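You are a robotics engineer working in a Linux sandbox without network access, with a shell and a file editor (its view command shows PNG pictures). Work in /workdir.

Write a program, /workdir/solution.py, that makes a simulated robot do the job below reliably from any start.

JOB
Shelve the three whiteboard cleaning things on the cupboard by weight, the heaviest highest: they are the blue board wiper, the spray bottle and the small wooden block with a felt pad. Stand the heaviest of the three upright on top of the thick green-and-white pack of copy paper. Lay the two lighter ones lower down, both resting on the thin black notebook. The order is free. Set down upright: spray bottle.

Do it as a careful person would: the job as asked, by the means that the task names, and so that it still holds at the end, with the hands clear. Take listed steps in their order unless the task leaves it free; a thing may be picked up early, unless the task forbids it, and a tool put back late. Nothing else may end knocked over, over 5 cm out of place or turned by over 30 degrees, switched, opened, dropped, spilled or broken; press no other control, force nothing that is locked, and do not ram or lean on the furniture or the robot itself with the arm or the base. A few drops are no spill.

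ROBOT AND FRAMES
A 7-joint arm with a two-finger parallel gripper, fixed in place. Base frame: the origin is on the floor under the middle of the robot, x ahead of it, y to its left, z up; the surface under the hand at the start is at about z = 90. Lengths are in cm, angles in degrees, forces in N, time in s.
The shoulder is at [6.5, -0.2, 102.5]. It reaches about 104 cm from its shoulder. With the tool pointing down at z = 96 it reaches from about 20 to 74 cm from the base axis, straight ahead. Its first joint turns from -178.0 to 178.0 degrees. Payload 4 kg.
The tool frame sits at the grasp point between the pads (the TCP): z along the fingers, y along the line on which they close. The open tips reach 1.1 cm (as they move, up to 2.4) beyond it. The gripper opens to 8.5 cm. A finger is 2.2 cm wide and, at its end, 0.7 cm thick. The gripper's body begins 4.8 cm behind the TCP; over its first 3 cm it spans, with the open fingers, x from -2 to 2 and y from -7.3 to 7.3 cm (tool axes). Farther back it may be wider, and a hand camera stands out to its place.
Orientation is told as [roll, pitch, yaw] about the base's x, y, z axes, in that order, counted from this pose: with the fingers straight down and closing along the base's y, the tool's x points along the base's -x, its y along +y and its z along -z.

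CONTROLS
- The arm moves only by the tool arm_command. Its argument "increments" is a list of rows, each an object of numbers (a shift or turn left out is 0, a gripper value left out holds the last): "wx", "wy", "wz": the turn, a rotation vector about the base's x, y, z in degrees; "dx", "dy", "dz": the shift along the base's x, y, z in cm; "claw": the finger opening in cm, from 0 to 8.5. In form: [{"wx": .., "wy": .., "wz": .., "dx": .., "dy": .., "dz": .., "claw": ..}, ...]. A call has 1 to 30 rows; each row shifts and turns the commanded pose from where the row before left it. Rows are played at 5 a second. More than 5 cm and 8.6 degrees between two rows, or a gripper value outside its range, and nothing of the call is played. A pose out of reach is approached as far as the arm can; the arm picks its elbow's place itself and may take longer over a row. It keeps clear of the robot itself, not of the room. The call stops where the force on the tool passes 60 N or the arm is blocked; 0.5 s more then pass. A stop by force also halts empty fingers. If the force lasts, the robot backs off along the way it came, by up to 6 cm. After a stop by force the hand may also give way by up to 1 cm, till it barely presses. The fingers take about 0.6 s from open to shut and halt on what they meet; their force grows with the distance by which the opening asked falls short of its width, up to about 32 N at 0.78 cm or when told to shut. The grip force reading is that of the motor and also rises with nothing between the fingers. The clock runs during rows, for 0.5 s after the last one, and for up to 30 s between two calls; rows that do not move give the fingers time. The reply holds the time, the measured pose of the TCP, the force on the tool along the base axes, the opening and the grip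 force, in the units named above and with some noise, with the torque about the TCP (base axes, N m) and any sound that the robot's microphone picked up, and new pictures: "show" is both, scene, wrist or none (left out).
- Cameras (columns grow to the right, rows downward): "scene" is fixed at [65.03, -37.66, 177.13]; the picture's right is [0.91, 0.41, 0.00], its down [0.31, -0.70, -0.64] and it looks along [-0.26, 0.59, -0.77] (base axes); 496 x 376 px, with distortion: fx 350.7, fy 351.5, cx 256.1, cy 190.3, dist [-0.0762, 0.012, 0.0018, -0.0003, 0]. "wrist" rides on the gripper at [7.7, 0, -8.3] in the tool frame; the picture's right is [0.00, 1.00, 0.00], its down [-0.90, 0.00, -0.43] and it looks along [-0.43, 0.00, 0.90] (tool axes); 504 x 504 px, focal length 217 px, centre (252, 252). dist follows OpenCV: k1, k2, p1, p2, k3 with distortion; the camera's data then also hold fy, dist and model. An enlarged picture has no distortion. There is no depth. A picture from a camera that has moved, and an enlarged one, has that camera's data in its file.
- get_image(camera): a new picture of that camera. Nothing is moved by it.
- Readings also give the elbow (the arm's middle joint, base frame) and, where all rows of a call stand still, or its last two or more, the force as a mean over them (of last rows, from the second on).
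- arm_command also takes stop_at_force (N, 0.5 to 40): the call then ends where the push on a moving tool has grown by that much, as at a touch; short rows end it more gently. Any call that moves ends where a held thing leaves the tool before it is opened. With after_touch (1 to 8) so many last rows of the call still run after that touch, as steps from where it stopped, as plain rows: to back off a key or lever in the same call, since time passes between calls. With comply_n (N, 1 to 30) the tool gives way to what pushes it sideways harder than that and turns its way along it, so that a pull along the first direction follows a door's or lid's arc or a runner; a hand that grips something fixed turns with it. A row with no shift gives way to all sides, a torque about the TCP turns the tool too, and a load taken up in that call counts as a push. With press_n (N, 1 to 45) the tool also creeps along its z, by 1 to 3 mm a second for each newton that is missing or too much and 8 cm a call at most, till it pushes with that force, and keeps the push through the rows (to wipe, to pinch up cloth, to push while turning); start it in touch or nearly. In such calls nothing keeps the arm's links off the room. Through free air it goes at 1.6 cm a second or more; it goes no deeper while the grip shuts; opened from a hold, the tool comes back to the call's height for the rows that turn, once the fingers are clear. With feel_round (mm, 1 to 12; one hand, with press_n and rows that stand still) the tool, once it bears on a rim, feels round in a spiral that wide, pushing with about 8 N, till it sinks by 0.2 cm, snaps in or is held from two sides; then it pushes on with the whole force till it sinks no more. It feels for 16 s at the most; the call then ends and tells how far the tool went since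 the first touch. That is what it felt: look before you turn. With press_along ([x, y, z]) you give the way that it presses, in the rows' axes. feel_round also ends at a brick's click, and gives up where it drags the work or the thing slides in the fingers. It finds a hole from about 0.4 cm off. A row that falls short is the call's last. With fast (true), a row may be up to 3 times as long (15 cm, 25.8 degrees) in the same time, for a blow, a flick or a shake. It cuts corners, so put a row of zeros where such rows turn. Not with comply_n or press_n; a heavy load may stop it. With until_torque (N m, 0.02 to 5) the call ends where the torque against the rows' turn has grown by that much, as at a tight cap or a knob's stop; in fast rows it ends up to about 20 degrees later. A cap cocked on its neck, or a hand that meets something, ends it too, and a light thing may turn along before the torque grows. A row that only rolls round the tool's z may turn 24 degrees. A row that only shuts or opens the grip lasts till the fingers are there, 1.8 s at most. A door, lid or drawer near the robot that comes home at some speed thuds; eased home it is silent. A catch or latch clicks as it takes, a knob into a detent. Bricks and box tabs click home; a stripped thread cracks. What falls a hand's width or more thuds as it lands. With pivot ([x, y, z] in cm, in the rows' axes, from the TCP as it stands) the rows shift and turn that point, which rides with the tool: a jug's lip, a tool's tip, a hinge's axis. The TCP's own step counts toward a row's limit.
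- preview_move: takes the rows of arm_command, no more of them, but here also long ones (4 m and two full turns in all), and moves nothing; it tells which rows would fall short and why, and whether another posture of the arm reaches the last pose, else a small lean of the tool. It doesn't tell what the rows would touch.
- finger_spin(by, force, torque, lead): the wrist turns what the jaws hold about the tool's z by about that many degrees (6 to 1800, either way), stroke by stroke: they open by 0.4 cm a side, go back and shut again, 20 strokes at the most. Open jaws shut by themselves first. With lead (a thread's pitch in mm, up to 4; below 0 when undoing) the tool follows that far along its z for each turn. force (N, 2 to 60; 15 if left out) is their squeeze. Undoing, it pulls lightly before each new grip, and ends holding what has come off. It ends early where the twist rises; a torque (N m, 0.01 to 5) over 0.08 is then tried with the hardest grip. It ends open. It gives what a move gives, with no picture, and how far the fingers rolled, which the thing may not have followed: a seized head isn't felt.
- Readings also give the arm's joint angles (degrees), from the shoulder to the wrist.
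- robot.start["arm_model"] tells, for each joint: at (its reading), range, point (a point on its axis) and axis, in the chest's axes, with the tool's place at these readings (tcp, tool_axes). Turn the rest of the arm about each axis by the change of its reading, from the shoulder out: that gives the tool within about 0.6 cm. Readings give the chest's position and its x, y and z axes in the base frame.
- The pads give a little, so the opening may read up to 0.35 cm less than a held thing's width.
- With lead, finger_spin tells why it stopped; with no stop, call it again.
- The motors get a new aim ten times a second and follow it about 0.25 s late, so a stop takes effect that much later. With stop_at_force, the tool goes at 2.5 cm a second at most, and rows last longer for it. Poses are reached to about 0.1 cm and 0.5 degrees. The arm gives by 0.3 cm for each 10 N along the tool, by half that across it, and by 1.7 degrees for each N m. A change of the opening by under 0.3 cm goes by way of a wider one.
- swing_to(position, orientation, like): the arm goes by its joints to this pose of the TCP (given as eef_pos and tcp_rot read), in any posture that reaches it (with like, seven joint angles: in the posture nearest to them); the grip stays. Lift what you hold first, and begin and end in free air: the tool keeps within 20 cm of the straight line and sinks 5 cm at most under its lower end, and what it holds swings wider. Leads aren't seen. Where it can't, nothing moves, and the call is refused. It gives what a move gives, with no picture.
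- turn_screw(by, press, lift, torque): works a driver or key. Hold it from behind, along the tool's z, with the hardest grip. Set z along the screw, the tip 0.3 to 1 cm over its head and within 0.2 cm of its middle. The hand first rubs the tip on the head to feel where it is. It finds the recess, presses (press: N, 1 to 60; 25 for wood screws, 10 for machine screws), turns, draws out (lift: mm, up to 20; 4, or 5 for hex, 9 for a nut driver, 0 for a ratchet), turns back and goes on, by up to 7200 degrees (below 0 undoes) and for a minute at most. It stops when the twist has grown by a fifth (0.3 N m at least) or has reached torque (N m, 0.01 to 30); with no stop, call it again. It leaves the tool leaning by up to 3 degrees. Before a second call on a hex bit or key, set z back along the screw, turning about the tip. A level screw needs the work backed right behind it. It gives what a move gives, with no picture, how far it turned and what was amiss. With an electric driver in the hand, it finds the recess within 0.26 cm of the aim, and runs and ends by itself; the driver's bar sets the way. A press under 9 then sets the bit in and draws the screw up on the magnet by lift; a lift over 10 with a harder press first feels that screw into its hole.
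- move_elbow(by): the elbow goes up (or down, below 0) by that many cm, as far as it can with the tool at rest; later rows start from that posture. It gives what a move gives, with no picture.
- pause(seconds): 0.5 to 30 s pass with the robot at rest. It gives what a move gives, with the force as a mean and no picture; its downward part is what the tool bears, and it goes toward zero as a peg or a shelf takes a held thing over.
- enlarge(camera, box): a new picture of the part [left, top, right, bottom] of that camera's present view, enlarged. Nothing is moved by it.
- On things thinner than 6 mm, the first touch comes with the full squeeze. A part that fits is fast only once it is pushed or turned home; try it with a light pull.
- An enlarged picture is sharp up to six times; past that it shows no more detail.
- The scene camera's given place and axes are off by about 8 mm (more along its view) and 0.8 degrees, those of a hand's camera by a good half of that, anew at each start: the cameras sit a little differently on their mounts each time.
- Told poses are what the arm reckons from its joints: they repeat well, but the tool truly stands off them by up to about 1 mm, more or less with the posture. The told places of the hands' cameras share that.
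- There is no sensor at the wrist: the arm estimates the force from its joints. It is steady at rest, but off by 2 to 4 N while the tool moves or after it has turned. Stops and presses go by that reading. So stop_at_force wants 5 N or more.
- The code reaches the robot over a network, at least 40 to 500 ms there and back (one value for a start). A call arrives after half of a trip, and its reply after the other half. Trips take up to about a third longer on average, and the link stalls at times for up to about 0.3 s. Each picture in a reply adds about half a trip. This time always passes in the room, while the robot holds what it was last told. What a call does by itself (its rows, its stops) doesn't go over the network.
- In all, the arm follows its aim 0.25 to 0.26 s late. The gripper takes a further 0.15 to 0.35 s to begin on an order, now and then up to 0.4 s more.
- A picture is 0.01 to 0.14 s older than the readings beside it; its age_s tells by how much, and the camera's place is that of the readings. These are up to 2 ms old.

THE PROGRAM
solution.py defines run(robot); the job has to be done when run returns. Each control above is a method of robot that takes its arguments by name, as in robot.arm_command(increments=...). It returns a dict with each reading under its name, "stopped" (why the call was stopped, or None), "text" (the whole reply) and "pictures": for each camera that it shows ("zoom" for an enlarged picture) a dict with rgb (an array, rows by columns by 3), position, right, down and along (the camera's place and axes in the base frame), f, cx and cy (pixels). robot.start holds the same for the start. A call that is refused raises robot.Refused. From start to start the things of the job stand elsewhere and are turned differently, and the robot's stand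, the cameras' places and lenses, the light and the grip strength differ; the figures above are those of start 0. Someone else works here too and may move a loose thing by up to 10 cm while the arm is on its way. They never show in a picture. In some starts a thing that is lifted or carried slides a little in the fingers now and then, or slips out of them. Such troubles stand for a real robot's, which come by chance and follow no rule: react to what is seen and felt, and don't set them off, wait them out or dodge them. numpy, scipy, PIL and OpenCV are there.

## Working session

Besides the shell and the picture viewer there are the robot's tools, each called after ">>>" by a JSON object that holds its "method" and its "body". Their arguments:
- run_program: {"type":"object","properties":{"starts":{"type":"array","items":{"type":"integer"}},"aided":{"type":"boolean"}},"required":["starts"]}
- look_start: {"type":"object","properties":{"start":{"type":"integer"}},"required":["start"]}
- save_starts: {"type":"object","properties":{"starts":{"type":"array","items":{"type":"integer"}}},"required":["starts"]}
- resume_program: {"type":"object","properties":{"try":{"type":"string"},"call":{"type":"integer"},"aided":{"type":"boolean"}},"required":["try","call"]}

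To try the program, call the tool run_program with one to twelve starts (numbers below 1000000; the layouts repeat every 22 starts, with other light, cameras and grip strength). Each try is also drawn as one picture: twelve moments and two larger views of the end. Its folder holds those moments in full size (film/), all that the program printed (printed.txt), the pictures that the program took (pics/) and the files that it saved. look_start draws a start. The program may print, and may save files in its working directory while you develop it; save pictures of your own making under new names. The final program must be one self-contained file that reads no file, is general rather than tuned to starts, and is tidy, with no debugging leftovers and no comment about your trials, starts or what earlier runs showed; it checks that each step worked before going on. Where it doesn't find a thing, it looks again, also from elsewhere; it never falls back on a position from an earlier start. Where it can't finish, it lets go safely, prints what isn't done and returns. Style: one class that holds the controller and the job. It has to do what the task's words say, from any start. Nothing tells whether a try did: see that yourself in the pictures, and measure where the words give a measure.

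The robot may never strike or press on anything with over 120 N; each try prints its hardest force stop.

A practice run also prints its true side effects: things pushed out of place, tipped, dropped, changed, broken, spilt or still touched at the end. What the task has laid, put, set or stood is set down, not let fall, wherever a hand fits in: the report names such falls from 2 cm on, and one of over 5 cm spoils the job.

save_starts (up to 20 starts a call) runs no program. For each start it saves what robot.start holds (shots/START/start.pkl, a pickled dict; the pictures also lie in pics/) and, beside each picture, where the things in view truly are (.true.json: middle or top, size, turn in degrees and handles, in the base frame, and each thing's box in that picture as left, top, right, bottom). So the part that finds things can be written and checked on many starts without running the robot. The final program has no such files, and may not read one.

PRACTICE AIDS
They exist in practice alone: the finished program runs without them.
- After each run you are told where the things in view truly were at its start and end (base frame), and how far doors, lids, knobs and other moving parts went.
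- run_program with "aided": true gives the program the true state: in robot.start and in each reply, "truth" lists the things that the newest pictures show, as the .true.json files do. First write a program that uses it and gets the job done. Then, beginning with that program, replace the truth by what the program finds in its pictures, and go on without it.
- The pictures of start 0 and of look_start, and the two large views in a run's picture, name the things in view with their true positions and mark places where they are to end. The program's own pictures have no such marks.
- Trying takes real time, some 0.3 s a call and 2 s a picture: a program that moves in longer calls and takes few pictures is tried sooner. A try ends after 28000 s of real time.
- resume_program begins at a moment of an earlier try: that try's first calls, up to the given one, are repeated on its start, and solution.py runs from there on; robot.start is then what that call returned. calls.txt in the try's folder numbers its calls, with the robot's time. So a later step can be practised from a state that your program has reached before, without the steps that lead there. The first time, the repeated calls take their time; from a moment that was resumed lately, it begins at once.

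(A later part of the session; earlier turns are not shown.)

>>> {"method": "run_program", "body": {"starts": [374,375,376,377,378,379,380,381,382,383,384], "aided": false}}

```text
start 374: the program ran to its end; ended at 275 s after 129 calls; force stops 0; side effects: none; picture: runs/043_start374/film.png
truly, at the start (base frame, cm): alcohol spray bottle middle [23.2, 49.9, 101.2], turned -138.0 degrees; ream of paper middle [68.8, 12.4, 92.6], turned -44.0 degrees; felt cleaning block middle [20.6, 33.4, 91.2], turned 139.0 degrees; notebook middle [44.6, 35.3, 90.6], turned 166.0 degrees; board wiper middle [3.5, 54.2, 91.3], turned 158.0 degrees; alcohol spray bottle trigger middle [25.5, 51.9, 108.0], turned to -0.0 degrees (shut 0.0, open 20.0); glue stick middle [26.4, 44.8, 94.8], turned 45.0 degrees; book middle [22.4, 61.4, 101.7], turned -45.0 degrees; book middle [19.8, 64.1, 101.7], turned -45.0 degrees; book middle [17.2, 66.7, 101.7], turned -45.0 degrees
truly, at the end (base frame, cm): alcohol spray bottle middle [70.0, 12.5, 106.4], turned -165.0 degrees; ream of paper middle [68.8, 12.4, 92.6], turned -44.0 degrees; felt cleaning block middle [45.2, 31.0, 92.5], turned 75.0 degrees; notebook middle [44.6, 35.3, 90.6], turned 166.0 degrees; board wiper middle [45.8, 40.3, 92.6], turned 165.0 degrees; book middle [22.4, 61.4, 101.7], turned -45.0 degrees; book middle [19.8, 64.1, 101.7], turned -45.0 degrees; book middle [17.2, 66.7, 101.7], turned -45.0 degrees; glue stick middle [26.4, 44.8, 94.8], turned 45.0 degrees
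truly, parts that move: alcohol spray bottle trigger turns from 0 (shut) to 20 (open) degrees: -0 at the start, -0 to -0 on the way, -0 at the end
Setback: the felt block is no longer where it was
The spray bottle is on the pack of copy paper.
The board wiper is on the notebook.
The felt block is on the notebook.

start 375: the program ran to its end; ended at 261 s after 116 calls; force stops 0; side effects: none; picture: runs/043_start375/film.png
truly, at the start (base frame, cm): alcohol spray bottle middle [39.5, 54.9, 101.2], turned -107.0 degrees; ream of paper middle [67.5, 22.7, 92.6], turned -32.0 degrees; felt cleaning block middle [20.1, 56.7, 91.2], turned -158.0 degrees; notebook middle [32.9, 34.3, 90.6], turned -27.0 degrees; board wiper middle [3.6, 51.4, 91.3], turned 161.0 degrees; glue stick middle [22.9, 48.3, 94.8], turned 45.0 degrees; alcohol spray bottle trigger middle [40.4, 57.8, 108.0], turned to -0.0 degrees (shut 0.0, open 20.0)
truly, at the end (base frame, cm): alcohol spray bottle middle [68.7, 22.9, 106.4], turned -152.0 degrees; ream of paper middle [67.5, 22.7, 92.6], turned -32.0 degrees; felt cleaning block middle [31.4, 30.5, 92.5], turned -178.0 degrees; notebook middle [32.9, 34.3, 90.6], turned -27.0 degrees; board wiper middle [35.6, 38.9, 92.6], turned 153.0 degrees; alcohol spray bottle trigger middle [71.4, 24.4, 113.2], turned to -0.0 degrees (shut 0.0, open 20.0)
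truly, parts that move: alcohol spray bottle trigger turns from 0 (shut) to 20 (open) degrees: -0 at the start, -0 to -0 on the way, -0 at the end
The spray bottle is on the pack of copy paper.
The board wiper is on the notebook.
The felt block is on the notebook.

start 376: the program ran to its end; ended at 244 s after 119 calls; force stops 0; side effects: none; picture: runs/043_start376/film.png
truly, at the start (base frame, cm): alcohol spray bottle middle [37.3, 61.7, 101.2], turned -173.0 degrees; ream of paper middle [57.3, 16.5, 92.6], turned 36.0 degrees; felt cleaning block middle [23.6, 55.8, 91.2], turned -45.0 degrees; notebook middle [41.1, 38.5, 90.6], turned -148.0 degrees; board wiper middle [7.6, 46.7, 91.3], turned -144.0 degrees; glue stick middle [22.9, 48.3, 94.8], turned 45.0 degrees; alcohol spray bottle trigger middle [40.3, 62.1, 108.0], turned to -0.0 degrees (shut 0.0, open 20.0)
truly, at the end (base frame, cm): alcohol spray bottle middle [57.9, 15.4, 106.4], turned 141.0 degrees; ream of paper middle [57.3, 16.5, 92.6], turned 36.0 degrees; felt cleaning block middle [41.6, 33.8, 92.5], turned -58.0 degrees; notebook middle [41.1, 38.5, 90.6], turned -148.0 degrees; board wiper middle [38.4, 43.0, 92.6], turned -149.0 degrees; book middle [18.9, 65.0, 101.7], turned -45.0 degrees; book middle [16.3, 67.6, 101.7], turned -45.0 degrees; book middle [13.7, 70.2, 101.7], turned -45.0 degrees; glue stick middle [22.9, 48.3, 94.8], turned 45.0 degrees
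truly, parts that move: alcohol spray bottle trigger turns from 0 (shut) to 20 (open) degrees: -0 at the start, -0 to -0 on the way, -0 at the end; left cupboard door slides from 0 (shut) to 335 (open) mm: 0 at the start, 0 to 0 on the way, 0 at the end
The spray bottle is on the pack of copy paper.
The board wiper is on the notebook.
The felt block is on the notebook.

start 377: the program ran to its end; ended at 310 s after 151 calls; force stops 0; side effects: none; picture: runs/043_start377/film.png
truly, at the start (base frame, cm): alcohol spray bottle middle [38.0, 61.1, 101.2], turned 154.0 degrees; ream of paper middle [68.5, 15.4, 92.6], turned 42.0 degrees; felt cleaning block middle [30.6, 32.7, 91.2], turned -175.0 degrees; notebook middle [54.5, 41.4, 90.6], turned -117.0 degrees; board wiper middle [27.6, 54.3, 91.3], turned -132.0 degrees; glue stick middle [26.4, 44.8, 94.8], turned 45.0 degrees
truly, at the end (base frame, cm): alcohol spray bottle middle [69.7, 14.7, 106.4], turned 147.0 degrees; ream of paper middle [68.5, 15.4, 92.6], turned 42.0 degrees; felt cleaning block middle [58.4, 40.3, 92.5], turned 153.0 degrees; notebook middle [54.5, 41.4, 90.6], turned -117.0 degrees; board wiper middle [50.1, 43.4, 92.6], turned -117.0 degrees; glue stick middle [26.4, 44.8, 94.8], turned 45.0 degrees; book middle [22.4, 61.4, 101.7], turned -45.0 degrees; book middle [19.8, 64.1, 101.7], turned -45.0 degrees; book middle [17.2, 66.7, 101.7], turned -45.0 degrees
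truly, parts that move: alcohol spray bottle trigger turns from 0 (shut) to 20 (open) degrees: -0 at the start, -0 to -0 on the way, -0 at the end
Setback: the board wiper slipped out of the fingers
The spray bottle is on the pack of copy paper.
The board wiper is on the notebook.
The felt block is on the notebook.

start 378: the program ran to its end; ended at 258 s after 109 calls; force stops 0; side effects: none; picture: runs/043_start378/film.png
truly, at the start (base frame, cm): alcohol spray bottle middle [48.2, 41.5, 101.2], turned 119.0 degrees; ream of paper middle [64.6, 13.7, 92.6], turned -5.0 degrees; felt cleaning block middle [16.3, 32.0, 91.2], turned -132.0 degrees; notebook middle [35.6, 28.1, 90.6], turned -55.0 degrees; board wiper middle [9.1, 40.7, 91.3], turned -133.0 degrees; book middle [18.9, 57.9, 101.7], turned -45.0 degrees; glue stick middle [22.8, 41.2, 94.8], turned 45.0 degrees; book middle [16.3, 60.5, 101.7], turned -45.0 degrees; book middle [13.7, 63.1, 101.7], turned -45.0 degrees
truly, at the end (base frame, cm): alcohol spray bottle middle [64.0, 12.9, 106.4], turned 54.0 degrees; ream of paper middle [64.6, 13.7, 92.6], turned -5.0 degrees; notebook middle [35.6, 28.1, 90.6], turned -55.0 degrees; board wiper middle [40.5, 30.4, 92.6], turned 125.0 degrees; book middle [18.9, 57.9, 101.7], turned -45.0 degrees; book middle [16.3, 60.5, 101.7], turned -45.0 degrees; book middle [13.7, 63.1, 101.7], turned -45.0 degrees; glue stick middle [22.8, 41.2, 94.8], turned 45.0 degrees
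truly, parts that move: alcohol spray bottle trigger turns from 0 (shut) to 20 (open) degrees: -0 at the start, -0 to -0 on the way, -0 at the end
The spray bottle is on the pack of copy paper.
The board wiper is on the notebook.
The felt block is on the notebook.

start 379: the program ran to its end; ended at 391 s after 188 calls; force stops 0; side effects: none; picture: runs/043_start379/film.png
truly, at the start (base frame, cm): alcohol spray bottle middle [22.7, 51.3, 101.2], turned -142.0 degrees; ream of paper middle [66.1, 7.6, 92.6], turned -144.0 degrees; felt cleaning block middle [15.8, 30.5, 91.2], turned -68.0 degrees; notebook middle [44.8, 32.2, 90.6], turned 55.0 degrees; board wiper middle [7.0, 47.3, 91.3], turned 98.0 degrees; glue stick middle [22.8, 41.2, 94.8], turned 45.0 degrees; alcohol spray bottle trigger middle [25.2, 53.2, 108.0], turned to -0.0 degrees (shut 0.0, open 20.0); book middle [18.9, 57.9, 101.7], turned -45.0 degrees
truly, at the end (base frame, cm): alcohol spray bottle middle [67.5, 7.3, 106.4], turned 155.0 degrees; ream of paper middle [66.1, 7.6, 92.6], turned -144.0 degrees; felt cleaning block middle [39.9, 34.9, 92.5], turned -125.0 degrees; notebook middle [44.8, 32.2, 90.6], turned 55.0 degrees; board wiper middle [49.0, 29.6, 92.6], turned 55.0 degrees; alcohol spray bottle trigger middle [70.2, 6.0, 113.2], turned to -0.0 degrees (shut 0.0, open 20.0)
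truly, parts that move: alcohol spray bottle trigger turns from 0 (shut) to 20 (open) degrees: -0 at the start, -0 to -0 on the way, -0 at the end
Setback: the spray bottle slipped out of the fingers
Setback: the spray bottle slipped out of the fingers
The spray bottle is on the pack of copy paper.
The board wiper is on the notebook.
The felt block is on the notebook.

start 380: the program ran to its end; ended at 302 s after 144 calls; force stops 0; side effects: none; picture: runs/043_start380/film.png
truly, at the start (base frame, cm): alcohol spray bottle middle [55.5, 21.7, 101.2], turned 0.0 degrees; ream of paper middle [42.6, -36.6, 92.6], turned -13.0 degrees; felt cleaning block middle [39.7, 23.3, 91.2], turned 35.0 degrees; notebook middle [40.7, -5.7, 90.6], turned 36.0 degrees; board wiper middle [36.8, 36.1, 91.3], turned 28.0 degrees; alcohol spray bottle trigger middle [52.4, 21.7, 108.0], turned to -0.0 degrees (shut 0.0, open 20.0); glue stick middle [45.3, 13.0, 94.8], turned 0.0 degrees; book middle [54.3, 27.6, 101.7], turned -90.0 degrees; book middle [54.3, 31.3, 101.7], turned -90.0 degrees
truly, at the end (base frame, cm): alcohol spray bottle middle [42.3, -35.6, 106.4], turned -89.0 degrees; ream of paper middle [42.6, -36.6, 92.6], turned -13.0 degrees; felt cleaning block middle [40.1, -0.9, 92.5], turned -56.0 degrees; notebook middle [40.7, -5.7, 90.6], turned 35.0 degrees; board wiper middle [44.0, -9.5, 92.6], turned 36.0 degrees
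truly, parts that move: alcohol spray bottle trigger turns from 0 (shut) to 20 (open) degrees: -0 at the start, -0 to -0 on the way, -0 at the end
The spray bottle is on the pack of copy paper.
The board wiper is on the notebook.
The felt block is on the notebook.

start 381: the program ran to its end; ended at 256 s after 127 calls; force stops 0; side effects: none; picture: runs/043_start381/film.png
truly, at the start (base frame, cm): alcohol spray bottle middle [30.9, 59.4, 101.2], turned -13.0 degrees; ream of paper middle [64.9, 14.7, 92.6], turned 36.0 degrees; felt cleaning block middle [15.8, 39.7, 91.2], turned -157.0 degrees; notebook middle [46.2, 37.5, 90.6], turned -63.0 degrees; board wiper middle [11.9, 49.4, 91.3], turned -159.0 degrees; glue stick middle [22.8, 48.3, 94.8], turned 45.0 degrees; alcohol spray bottle trigger middle [27.9, 60.1, 108.0], turned to -0.0 degrees (shut 0.0, open 20.0); book middle [18.9, 65.0, 101.7], turned -45.0 degrees; book middle [16.3, 67.6, 101.7], turned -45.0 degrees; book middle [13.6, 70.2, 101.7], turned -45.0 degrees
truly, at the end (base frame, cm): alcohol spray bottle middle [64.9, 15.1, 106.4], turned -38.0 degrees; ream of paper middle [64.9, 14.7, 92.6], turned 36.0 degrees; felt cleaning block middle [41.9, 37.2, 92.5], turned -152.0 degrees; notebook middle [46.2, 37.5, 90.6], turned -63.0 degrees; board wiper middle [50.6, 39.8, 92.6], turned 118.0 degrees; book middle [18.9, 65.0, 101.7], turned -45.0 degrees; book middle [16.3, 67.6, 101.7], turned -45.0 degrees; book middle [13.6, 70.2, 101.7], turned -45.0 degrees; glue stick middle [22.8, 48.3, 94.8], turned 45.0 degrees
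truly, parts that move: alcohol spray bottle trigger turns from 0 (shut) to 20 (open) degrees: -0 at the start, -0 to -0 on the way, -0 at the end
Setback: the board wiper is no longer where it was
The spray bottle is on the pack of copy paper.
The board wiper is on the notebook.
The felt block is on the notebook.

start 382: the program ran to its end; ended at 473 s after 195 calls; force stops 0; side effects: none; picture: runs/043_start382/film.png
truly, at the start (base frame, cm): alcohol spray bottle middle [36.0, 50.8, 101.2], turned -158.0 degrees; ream of paper middle [63.9, 9.4, 92.6], turned 126.0 degrees; felt cleaning block middle [27.5, 33.3, 91.2], turned -139.0 degrees; notebook middle [47.7, 40.5, 90.6], turned -34.0 degrees; board wiper middle [14.6, 50.4, 91.3], turned 149.0 degrees; book middle [26.0, 57.9, 101.7], turned -45.0 degrees; book middle [23.3, 60.5, 101.7], turned -45.0 degrees; glue stick middle [29.9, 41.2, 94.8], turned 45.0 degrees; book middle [20.7, 63.1, 101.7], turned -45.0 degrees; alcohol spray bottle trigger middle [38.8, 52.0, 108.0], turned to -0.0 degrees (shut 0.0, open 20.0)
truly, at the end (base frame, cm): alcohol spray bottle middle [65.3, 9.1, 106.4], turned -174.0 degrees; ream of paper middle [63.9, 9.4, 92.6], turned 126.0 degrees; felt cleaning block middle [43.9, 38.2, 92.5], turned -125.0 degrees; notebook middle [47.7, 40.5, 90.6], turned -34.0 degrees; board wiper middle [50.8, 44.3, 92.6], turned 145.0 degrees; alcohol spray bottle trigger middle [68.3, 9.4, 113.2], turned to -0.0 degrees (shut 0.0, open 20.0)
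truly, parts that move: alcohol spray bottle trigger turns from 0 (shut) to 20 (open) degrees: -0 at the start, -0 to -0 on the way, -0 at the end
Setback: the felt block slipped out of the fingers
Setback: the felt block is no longer where it was
Setback: the felt block is no longer where it was
The spray bottle is on the pack of copy paper.
The board wiper is on the notebook.
The felt block is on the notebook.

start 383: the program ran to its end; ended at 231 s after 113 calls; force stops 0; side effects: none; picture: runs/043_start383/film.png
truly, at the start (base frame, cm): alcohol spray bottle middle [46.4, 58.3, 101.2], turned -147.0 degrees; ream of paper middle [62.4, 15.2, 92.6], turned 121.0 degrees; felt cleaning block middle [22.7, 41.1, 91.2], turned 42.0 degrees; notebook middle [38.7, 34.6, 90.6], turned 141.0 degrees; board wiper middle [27.7, 62.9, 91.3], turned 60.0 degrees; glue stick middle [22.9, 48.3, 94.8], turned 45.0 degrees; alcohol spray bottle trigger middle [49.0, 60.0, 108.0], turned to -0.0 degrees (shut 0.0, open 20.0); book middle [18.9, 65.0, 101.7], turned -45.0 degrees
truly, at the end (base frame, cm): alcohol spray bottle middle [63.6, 14.6, 106.4], turned 166.0 degrees; ream of paper middle [62.4, 15.2, 92.6], turned 121.0 degrees; felt cleaning block middle [42.3, 36.7, 92.5], turned 51.0 degrees; notebook middle [38.7, 34.6, 90.6], turned 141.0 degrees; board wiper middle [35.4, 30.9, 92.6], turned -39.0 degrees; book middle [18.9, 65.0, 101.7], turned -45.0 degrees; book middle [16.3, 67.6, 101.7], turned -45.0 degrees; book middle [13.7, 70.2, 101.7], turned -45.0 degrees; glue stick middle [22.9, 48.3, 94.8], turned 45.0 degrees
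truly, parts that move: alcohol spray bottle trigger turns from 0 (shut) to 20 (open) degrees: -0 at the start, -0 to -0 on the way, -0 at the end
The spray bottle is on the pack of copy paper.
The board wiper is on the notebook.
The felt block is on the notebook.

start 384: the program ran to its end; ended at 489 s after 204 calls; force stops 0; side effects: none; picture: runs/043_start384/film.png
truly, at the start (base frame, cm): alcohol spray bottle middle [53.6, 57.4, 101.2], turned 7.0 degrees; ream of paper middle [74.7, 16.1, 92.6], turned -124.0 degrees; felt cleaning block middle [23.3, 36.6, 91.2], turned 129.0 degrees; notebook middle [51.1, 29.0, 90.6], turned 135.0 degrees; board wiper middle [29.5, 52.1, 91.3], turned 45.0 degrees; glue stick middle [33.5, 44.8, 94.8], turned 45.0 degrees; alcohol spray bottle trigger middle [50.6, 57.0, 108.0], turned to -0.0 degrees (shut 0.0, open 20.0); book middle [29.5, 61.4, 101.7], turned -45.0 degrees
truly, at the end (base frame, cm): alcohol spray bottle middle [73.8, 16.2, 106.4], turned -19.0 degrees; ream of paper middle [74.7, 16.1, 92.6], turned -124.0 degrees; felt cleaning block middle [54.4, 34.3, 92.5], turned 135.0 degrees; notebook middle [51.1, 29.0, 90.6], turned 135.0 degrees; board wiper middle [47.5, 25.5, 92.6], turned -45.0 degrees; book middle [29.5, 61.4, 101.7], turned -45.0 degrees; book middle [26.9, 64.1, 101.7], turned -45.0 degrees; book middle [24.3, 66.7, 101.7], turned -45.0 degrees; glue stick middle [33.5, 44.8, 94.8], turned 45.0 degrees
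truly, parts that move: alcohol spray bottle trigger turns from 0 (shut) to 20 (open) degrees: -0 at the start, -0 to -0 on the way, -0 at the end
Setback: the board wiper slipped out of the fingers
Setback: the board wiper slipped out of the fingers
Setback: the board wiper slipped out of the fingers
The spray bottle is on the pack of copy paper.
The board wiper is on the notebook.
The felt block is on the notebook.
```

```bash
cd /workdir && cat dev/meas.py
```

```text
from common import *
for line in sys.stdin:
    v=list(map(float,line.split())); st=int(v[0]); B,P,K,N,W=[v[1+3*i:4+3*i] for i in range(5)]
    pl=lambda a,d=0: level_place((a[0],a[1],0),a[2]+d)
    gap=min(distance(apply(pl(K),grid(np.linspace(-3.6,3.6,9),np.linspace(-2.35,2.35,7),[1])),placed(pl(W),MODELS[WIPER].parts)[0]))
    print(st,'inside edges: bottle %.1f wiper %.1f block %.1f; gap %.1f'%(inset(pl(B,180)@make_place((-0.85,0,0)),BOTTLE,PACK,pl(P)),inset(pl(W),WIPER,NOTEBOOK,pl(N,90)),inset(pl(K),BLOCK,NOTEBOOK,pl(N,90)),gap))
```

View /workdir/runs/043_start378/film.png

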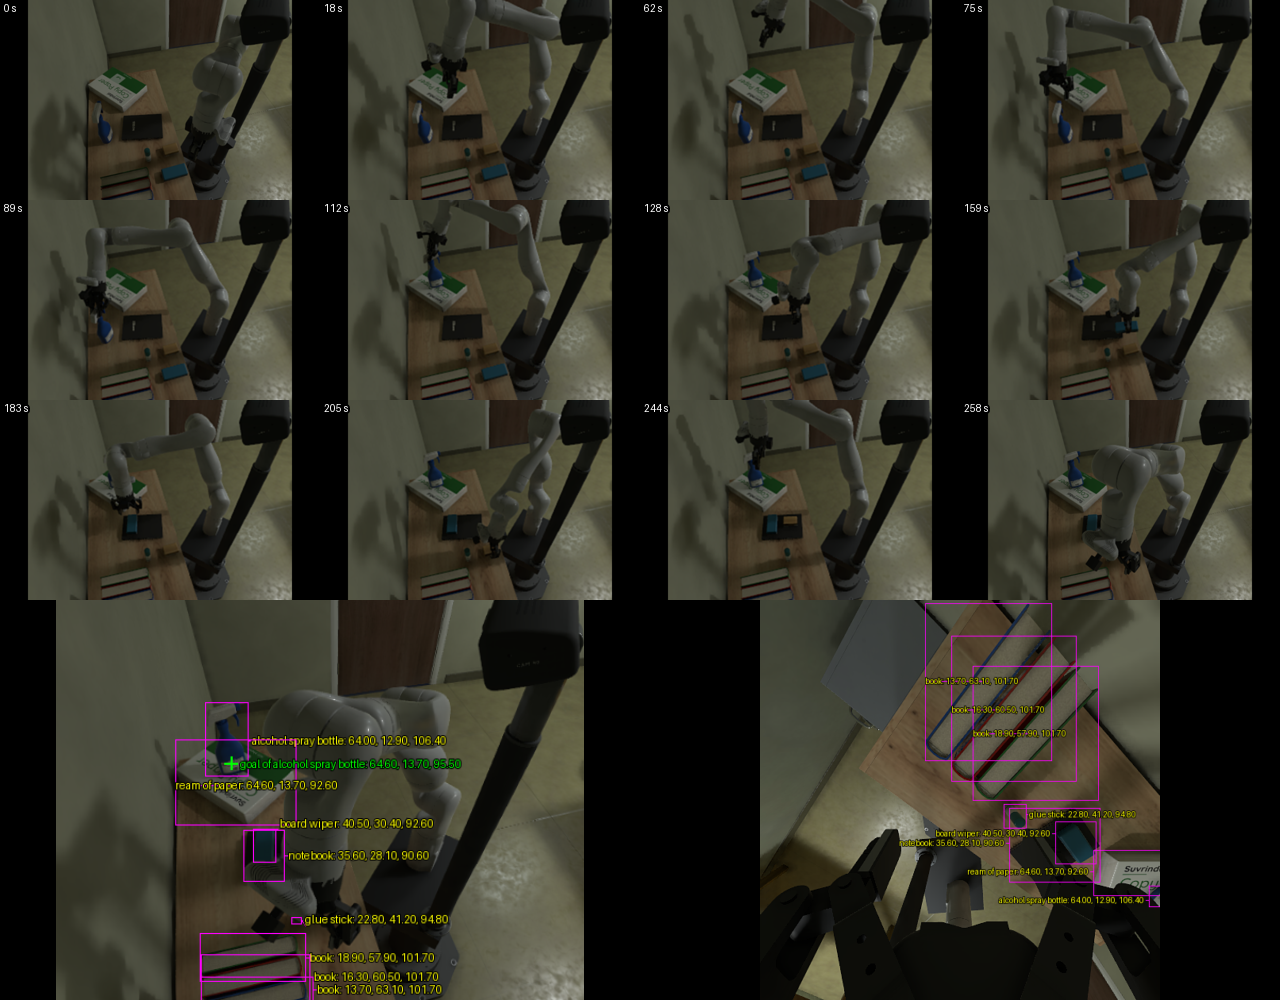

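```bash
cd /workdir/dev && python3 meas.py <<'E'
363 63.7 20.1 168 62.1 20.9 109 44.2 48.0 93 42.4 44.4 140 39.3 40.5 -41
364 67.1 4.9 -178 66.3 5.3 62 43.4 25.3 56 42.9 19.7 -35 40.5 16.0 145
365 41.7 -35.6 -67 41.6 -36.5 159 64.5 -5.9 -128 60.8 -7.4 97 55.7 -7.9 -84
366 69.8 15.9 176 68.7 16.0 146 46.0 35.8 -35 43.4 32.4 -34 40.9 28.2 145
367 63.2 19.4 -114 62.4 18.1 -129 38.9 28.4 -121 40.2 32.1 149 42.6 36.7 148
368 62.0 6.4 166 61.2 6.8 -104 42.7 38.9 -45 39.3 34.4 150 36.8 30.4 149
369 65.0 3.6 -174 63.8 3.8 -39 45.1 39.8 -180 44.3 33.6 180 44.5 28.8 179
370 63.2 6.3 155 62.2 6.7 -39 38.9 20.0 145 41.2 25.7 -35 44.4 29.8 144
371 60.4 19.2 46 60.8 19.8 45 39.9 26.2 46 36.6 29.1 46 33.3 33.0 46
372 69.3 19.4 39 69.3 19.5 -156 41.9 41.6 48 38.0 39.5 135 34.4 36.1 -45
373 62.8 14.9 -149 61.9 14.6 -44 33.5 25.0 56 33.7 29.6 -33 36.8 33.9 146
374 70.0 12.5 -165 68.8 12.4 -44 45.2 31.0 75 44.6 35.3 166 45.8 40.3 165
375 68.7 22.9 -152 67.5 22.7 -32 31.4 30.5 -178 32.9 34.3 -27 35.6 38.9 153
376 57.9 15.4 141 57.3 16.5 36 41.6 33.8 -58 41.1 38.5 -148 38.4 43.0 -149
377 69.7 14.7 147 68.5 15.4 42 58.4 40.3 153 54.5 41.4 -117 50.1 43.4 -117
379 67.5 7.3 155 66.1 7.6 -144 39.9 34.9 -125 44.8 32.2 55 49.0 29.6 55
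380 42.3 -35.6 -89 42.6 -36.6 -13 40.1 -0.9 -56 40.7 -5.7 35 44.0 -9.5 36
381 64.9 15.1 -38 64.9 14.7 36 41.9 37.2 -152 46.2 37.5 -63 50.6 39.8 118
382 65.3 9.1 -174 63.9 9.4 126 43.9 38.2 -125 47.7 40.5 -34 50.8 44.3 145
383 63.6 14.6 166 62.4 15.2 121 42.3 36.7 51 38.7 34.6 141 35.4 30.9 -39
384 73.8 16.2 -19 74.7 16.1 -124 54.4 34.3 135 51.1 29.0 135 47.5 25.5 -45
E
cd ..; grep -c slipped runs/04[23]*/printed.txt | grep -v ':0'; cat runs/04[23]*/printed.txt | grep Setback | sort | uniq -c; ls runs/043_start378/pics | tail -8; cmp solution.py dev/final_v4.py && cmp solution.py runs/043_start384/solution.py && echo same
```

```text
363 inside edges: bottle 5.2 wiper 1.8 block 2.3; gap 2.1
364 inside edges: bottle 5.6 wiper 1.8 block 2.0; gap 3.0
365 inside edges: bottle 5.6 wiper 1.8 block 2.4; gap 2.2
366 inside edges: bottle 6.2 wiper 1.7 block 3.7; gap 4.2
367 inside edges: bottle 7.0 wiper 1.6 block 3.1; gap 2.8
368 inside edges: bottle 6.5 wiper 1.8 block 1.7; gap 4.6
369 inside edges: bottle 5.9 wiper 1.8 block 2.0; gap 6.0
370 inside edges: bottle 7.0 wiper 1.7 block 2.2; gap 6.1
371 inside edges: bottle 7.8 wiper 1.5 block 3.8; gap 4.5
372 inside edges: bottle 6.9 wiper 1.9 block 2.5; gap 2.9
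373 inside edges: bottle 5.9 wiper 1.7 block 2.8; gap 3.0
374 inside edges: bottle 5.6 wiper 1.9 block 2.8; gap 2.9
375 inside edges: bottle 5.7 wiper 1.7 block 2.6; gap 3.0
376 inside edges: bottle 5.5 wiper 1.9 block 2.6; gap 3.3
377 inside edges: bottle 5.5 wiper 1.8 block 2.9; gap 2.6
379 inside edges: bottle 5.4 wiper 1.7 block 2.6; gap 5.5
380 inside edges: bottle 5.9 wiper 1.4 block 2.6; gap 3.0
381 inside edges: bottle 5.4 wiper 1.9 block 2.9; gap 2.7
382 inside edges: bottle 5.5 wiper 1.5 block 2.8; gap 2.8
383 inside edges: bottle 5.7 wiper 1.8 block 3.0; gap 2.6
384 inside edges: bottle 5.9 wiper 1.9 block 2.1; gap 6.2
runs/042_start364/printed.txt:2
runs/042_start365/printed.txt:3
runs/042_start366/printed.txt:4
runs/043_start377/printed.txt:1
runs/043_start379/printed.txt:2
runs/043_start382/printed.txt:1
runs/043_start384/printed.txt:3
      1 Setback: not seen: felt block
      3 Setback: the board wiper is no longer where it was
      7 Setback: the board wiper slipped out of the fingers
      4 Setback: the felt block is no longer where it was
      6 Setback: the felt block slipped out of the fingers
      3 Setback: the spray bottle slipped out of the fingers
127_wrist.json
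127_wrist.png
129_wrist.json
129_wrist.png
131_wrist.json
131_wrist.png
134_wrist.json
134_wrist.png
same
```

View /workdir/runs/043_start378/pics/131_wrist.png

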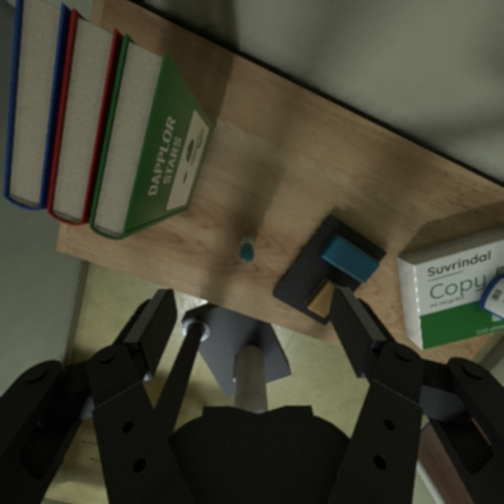

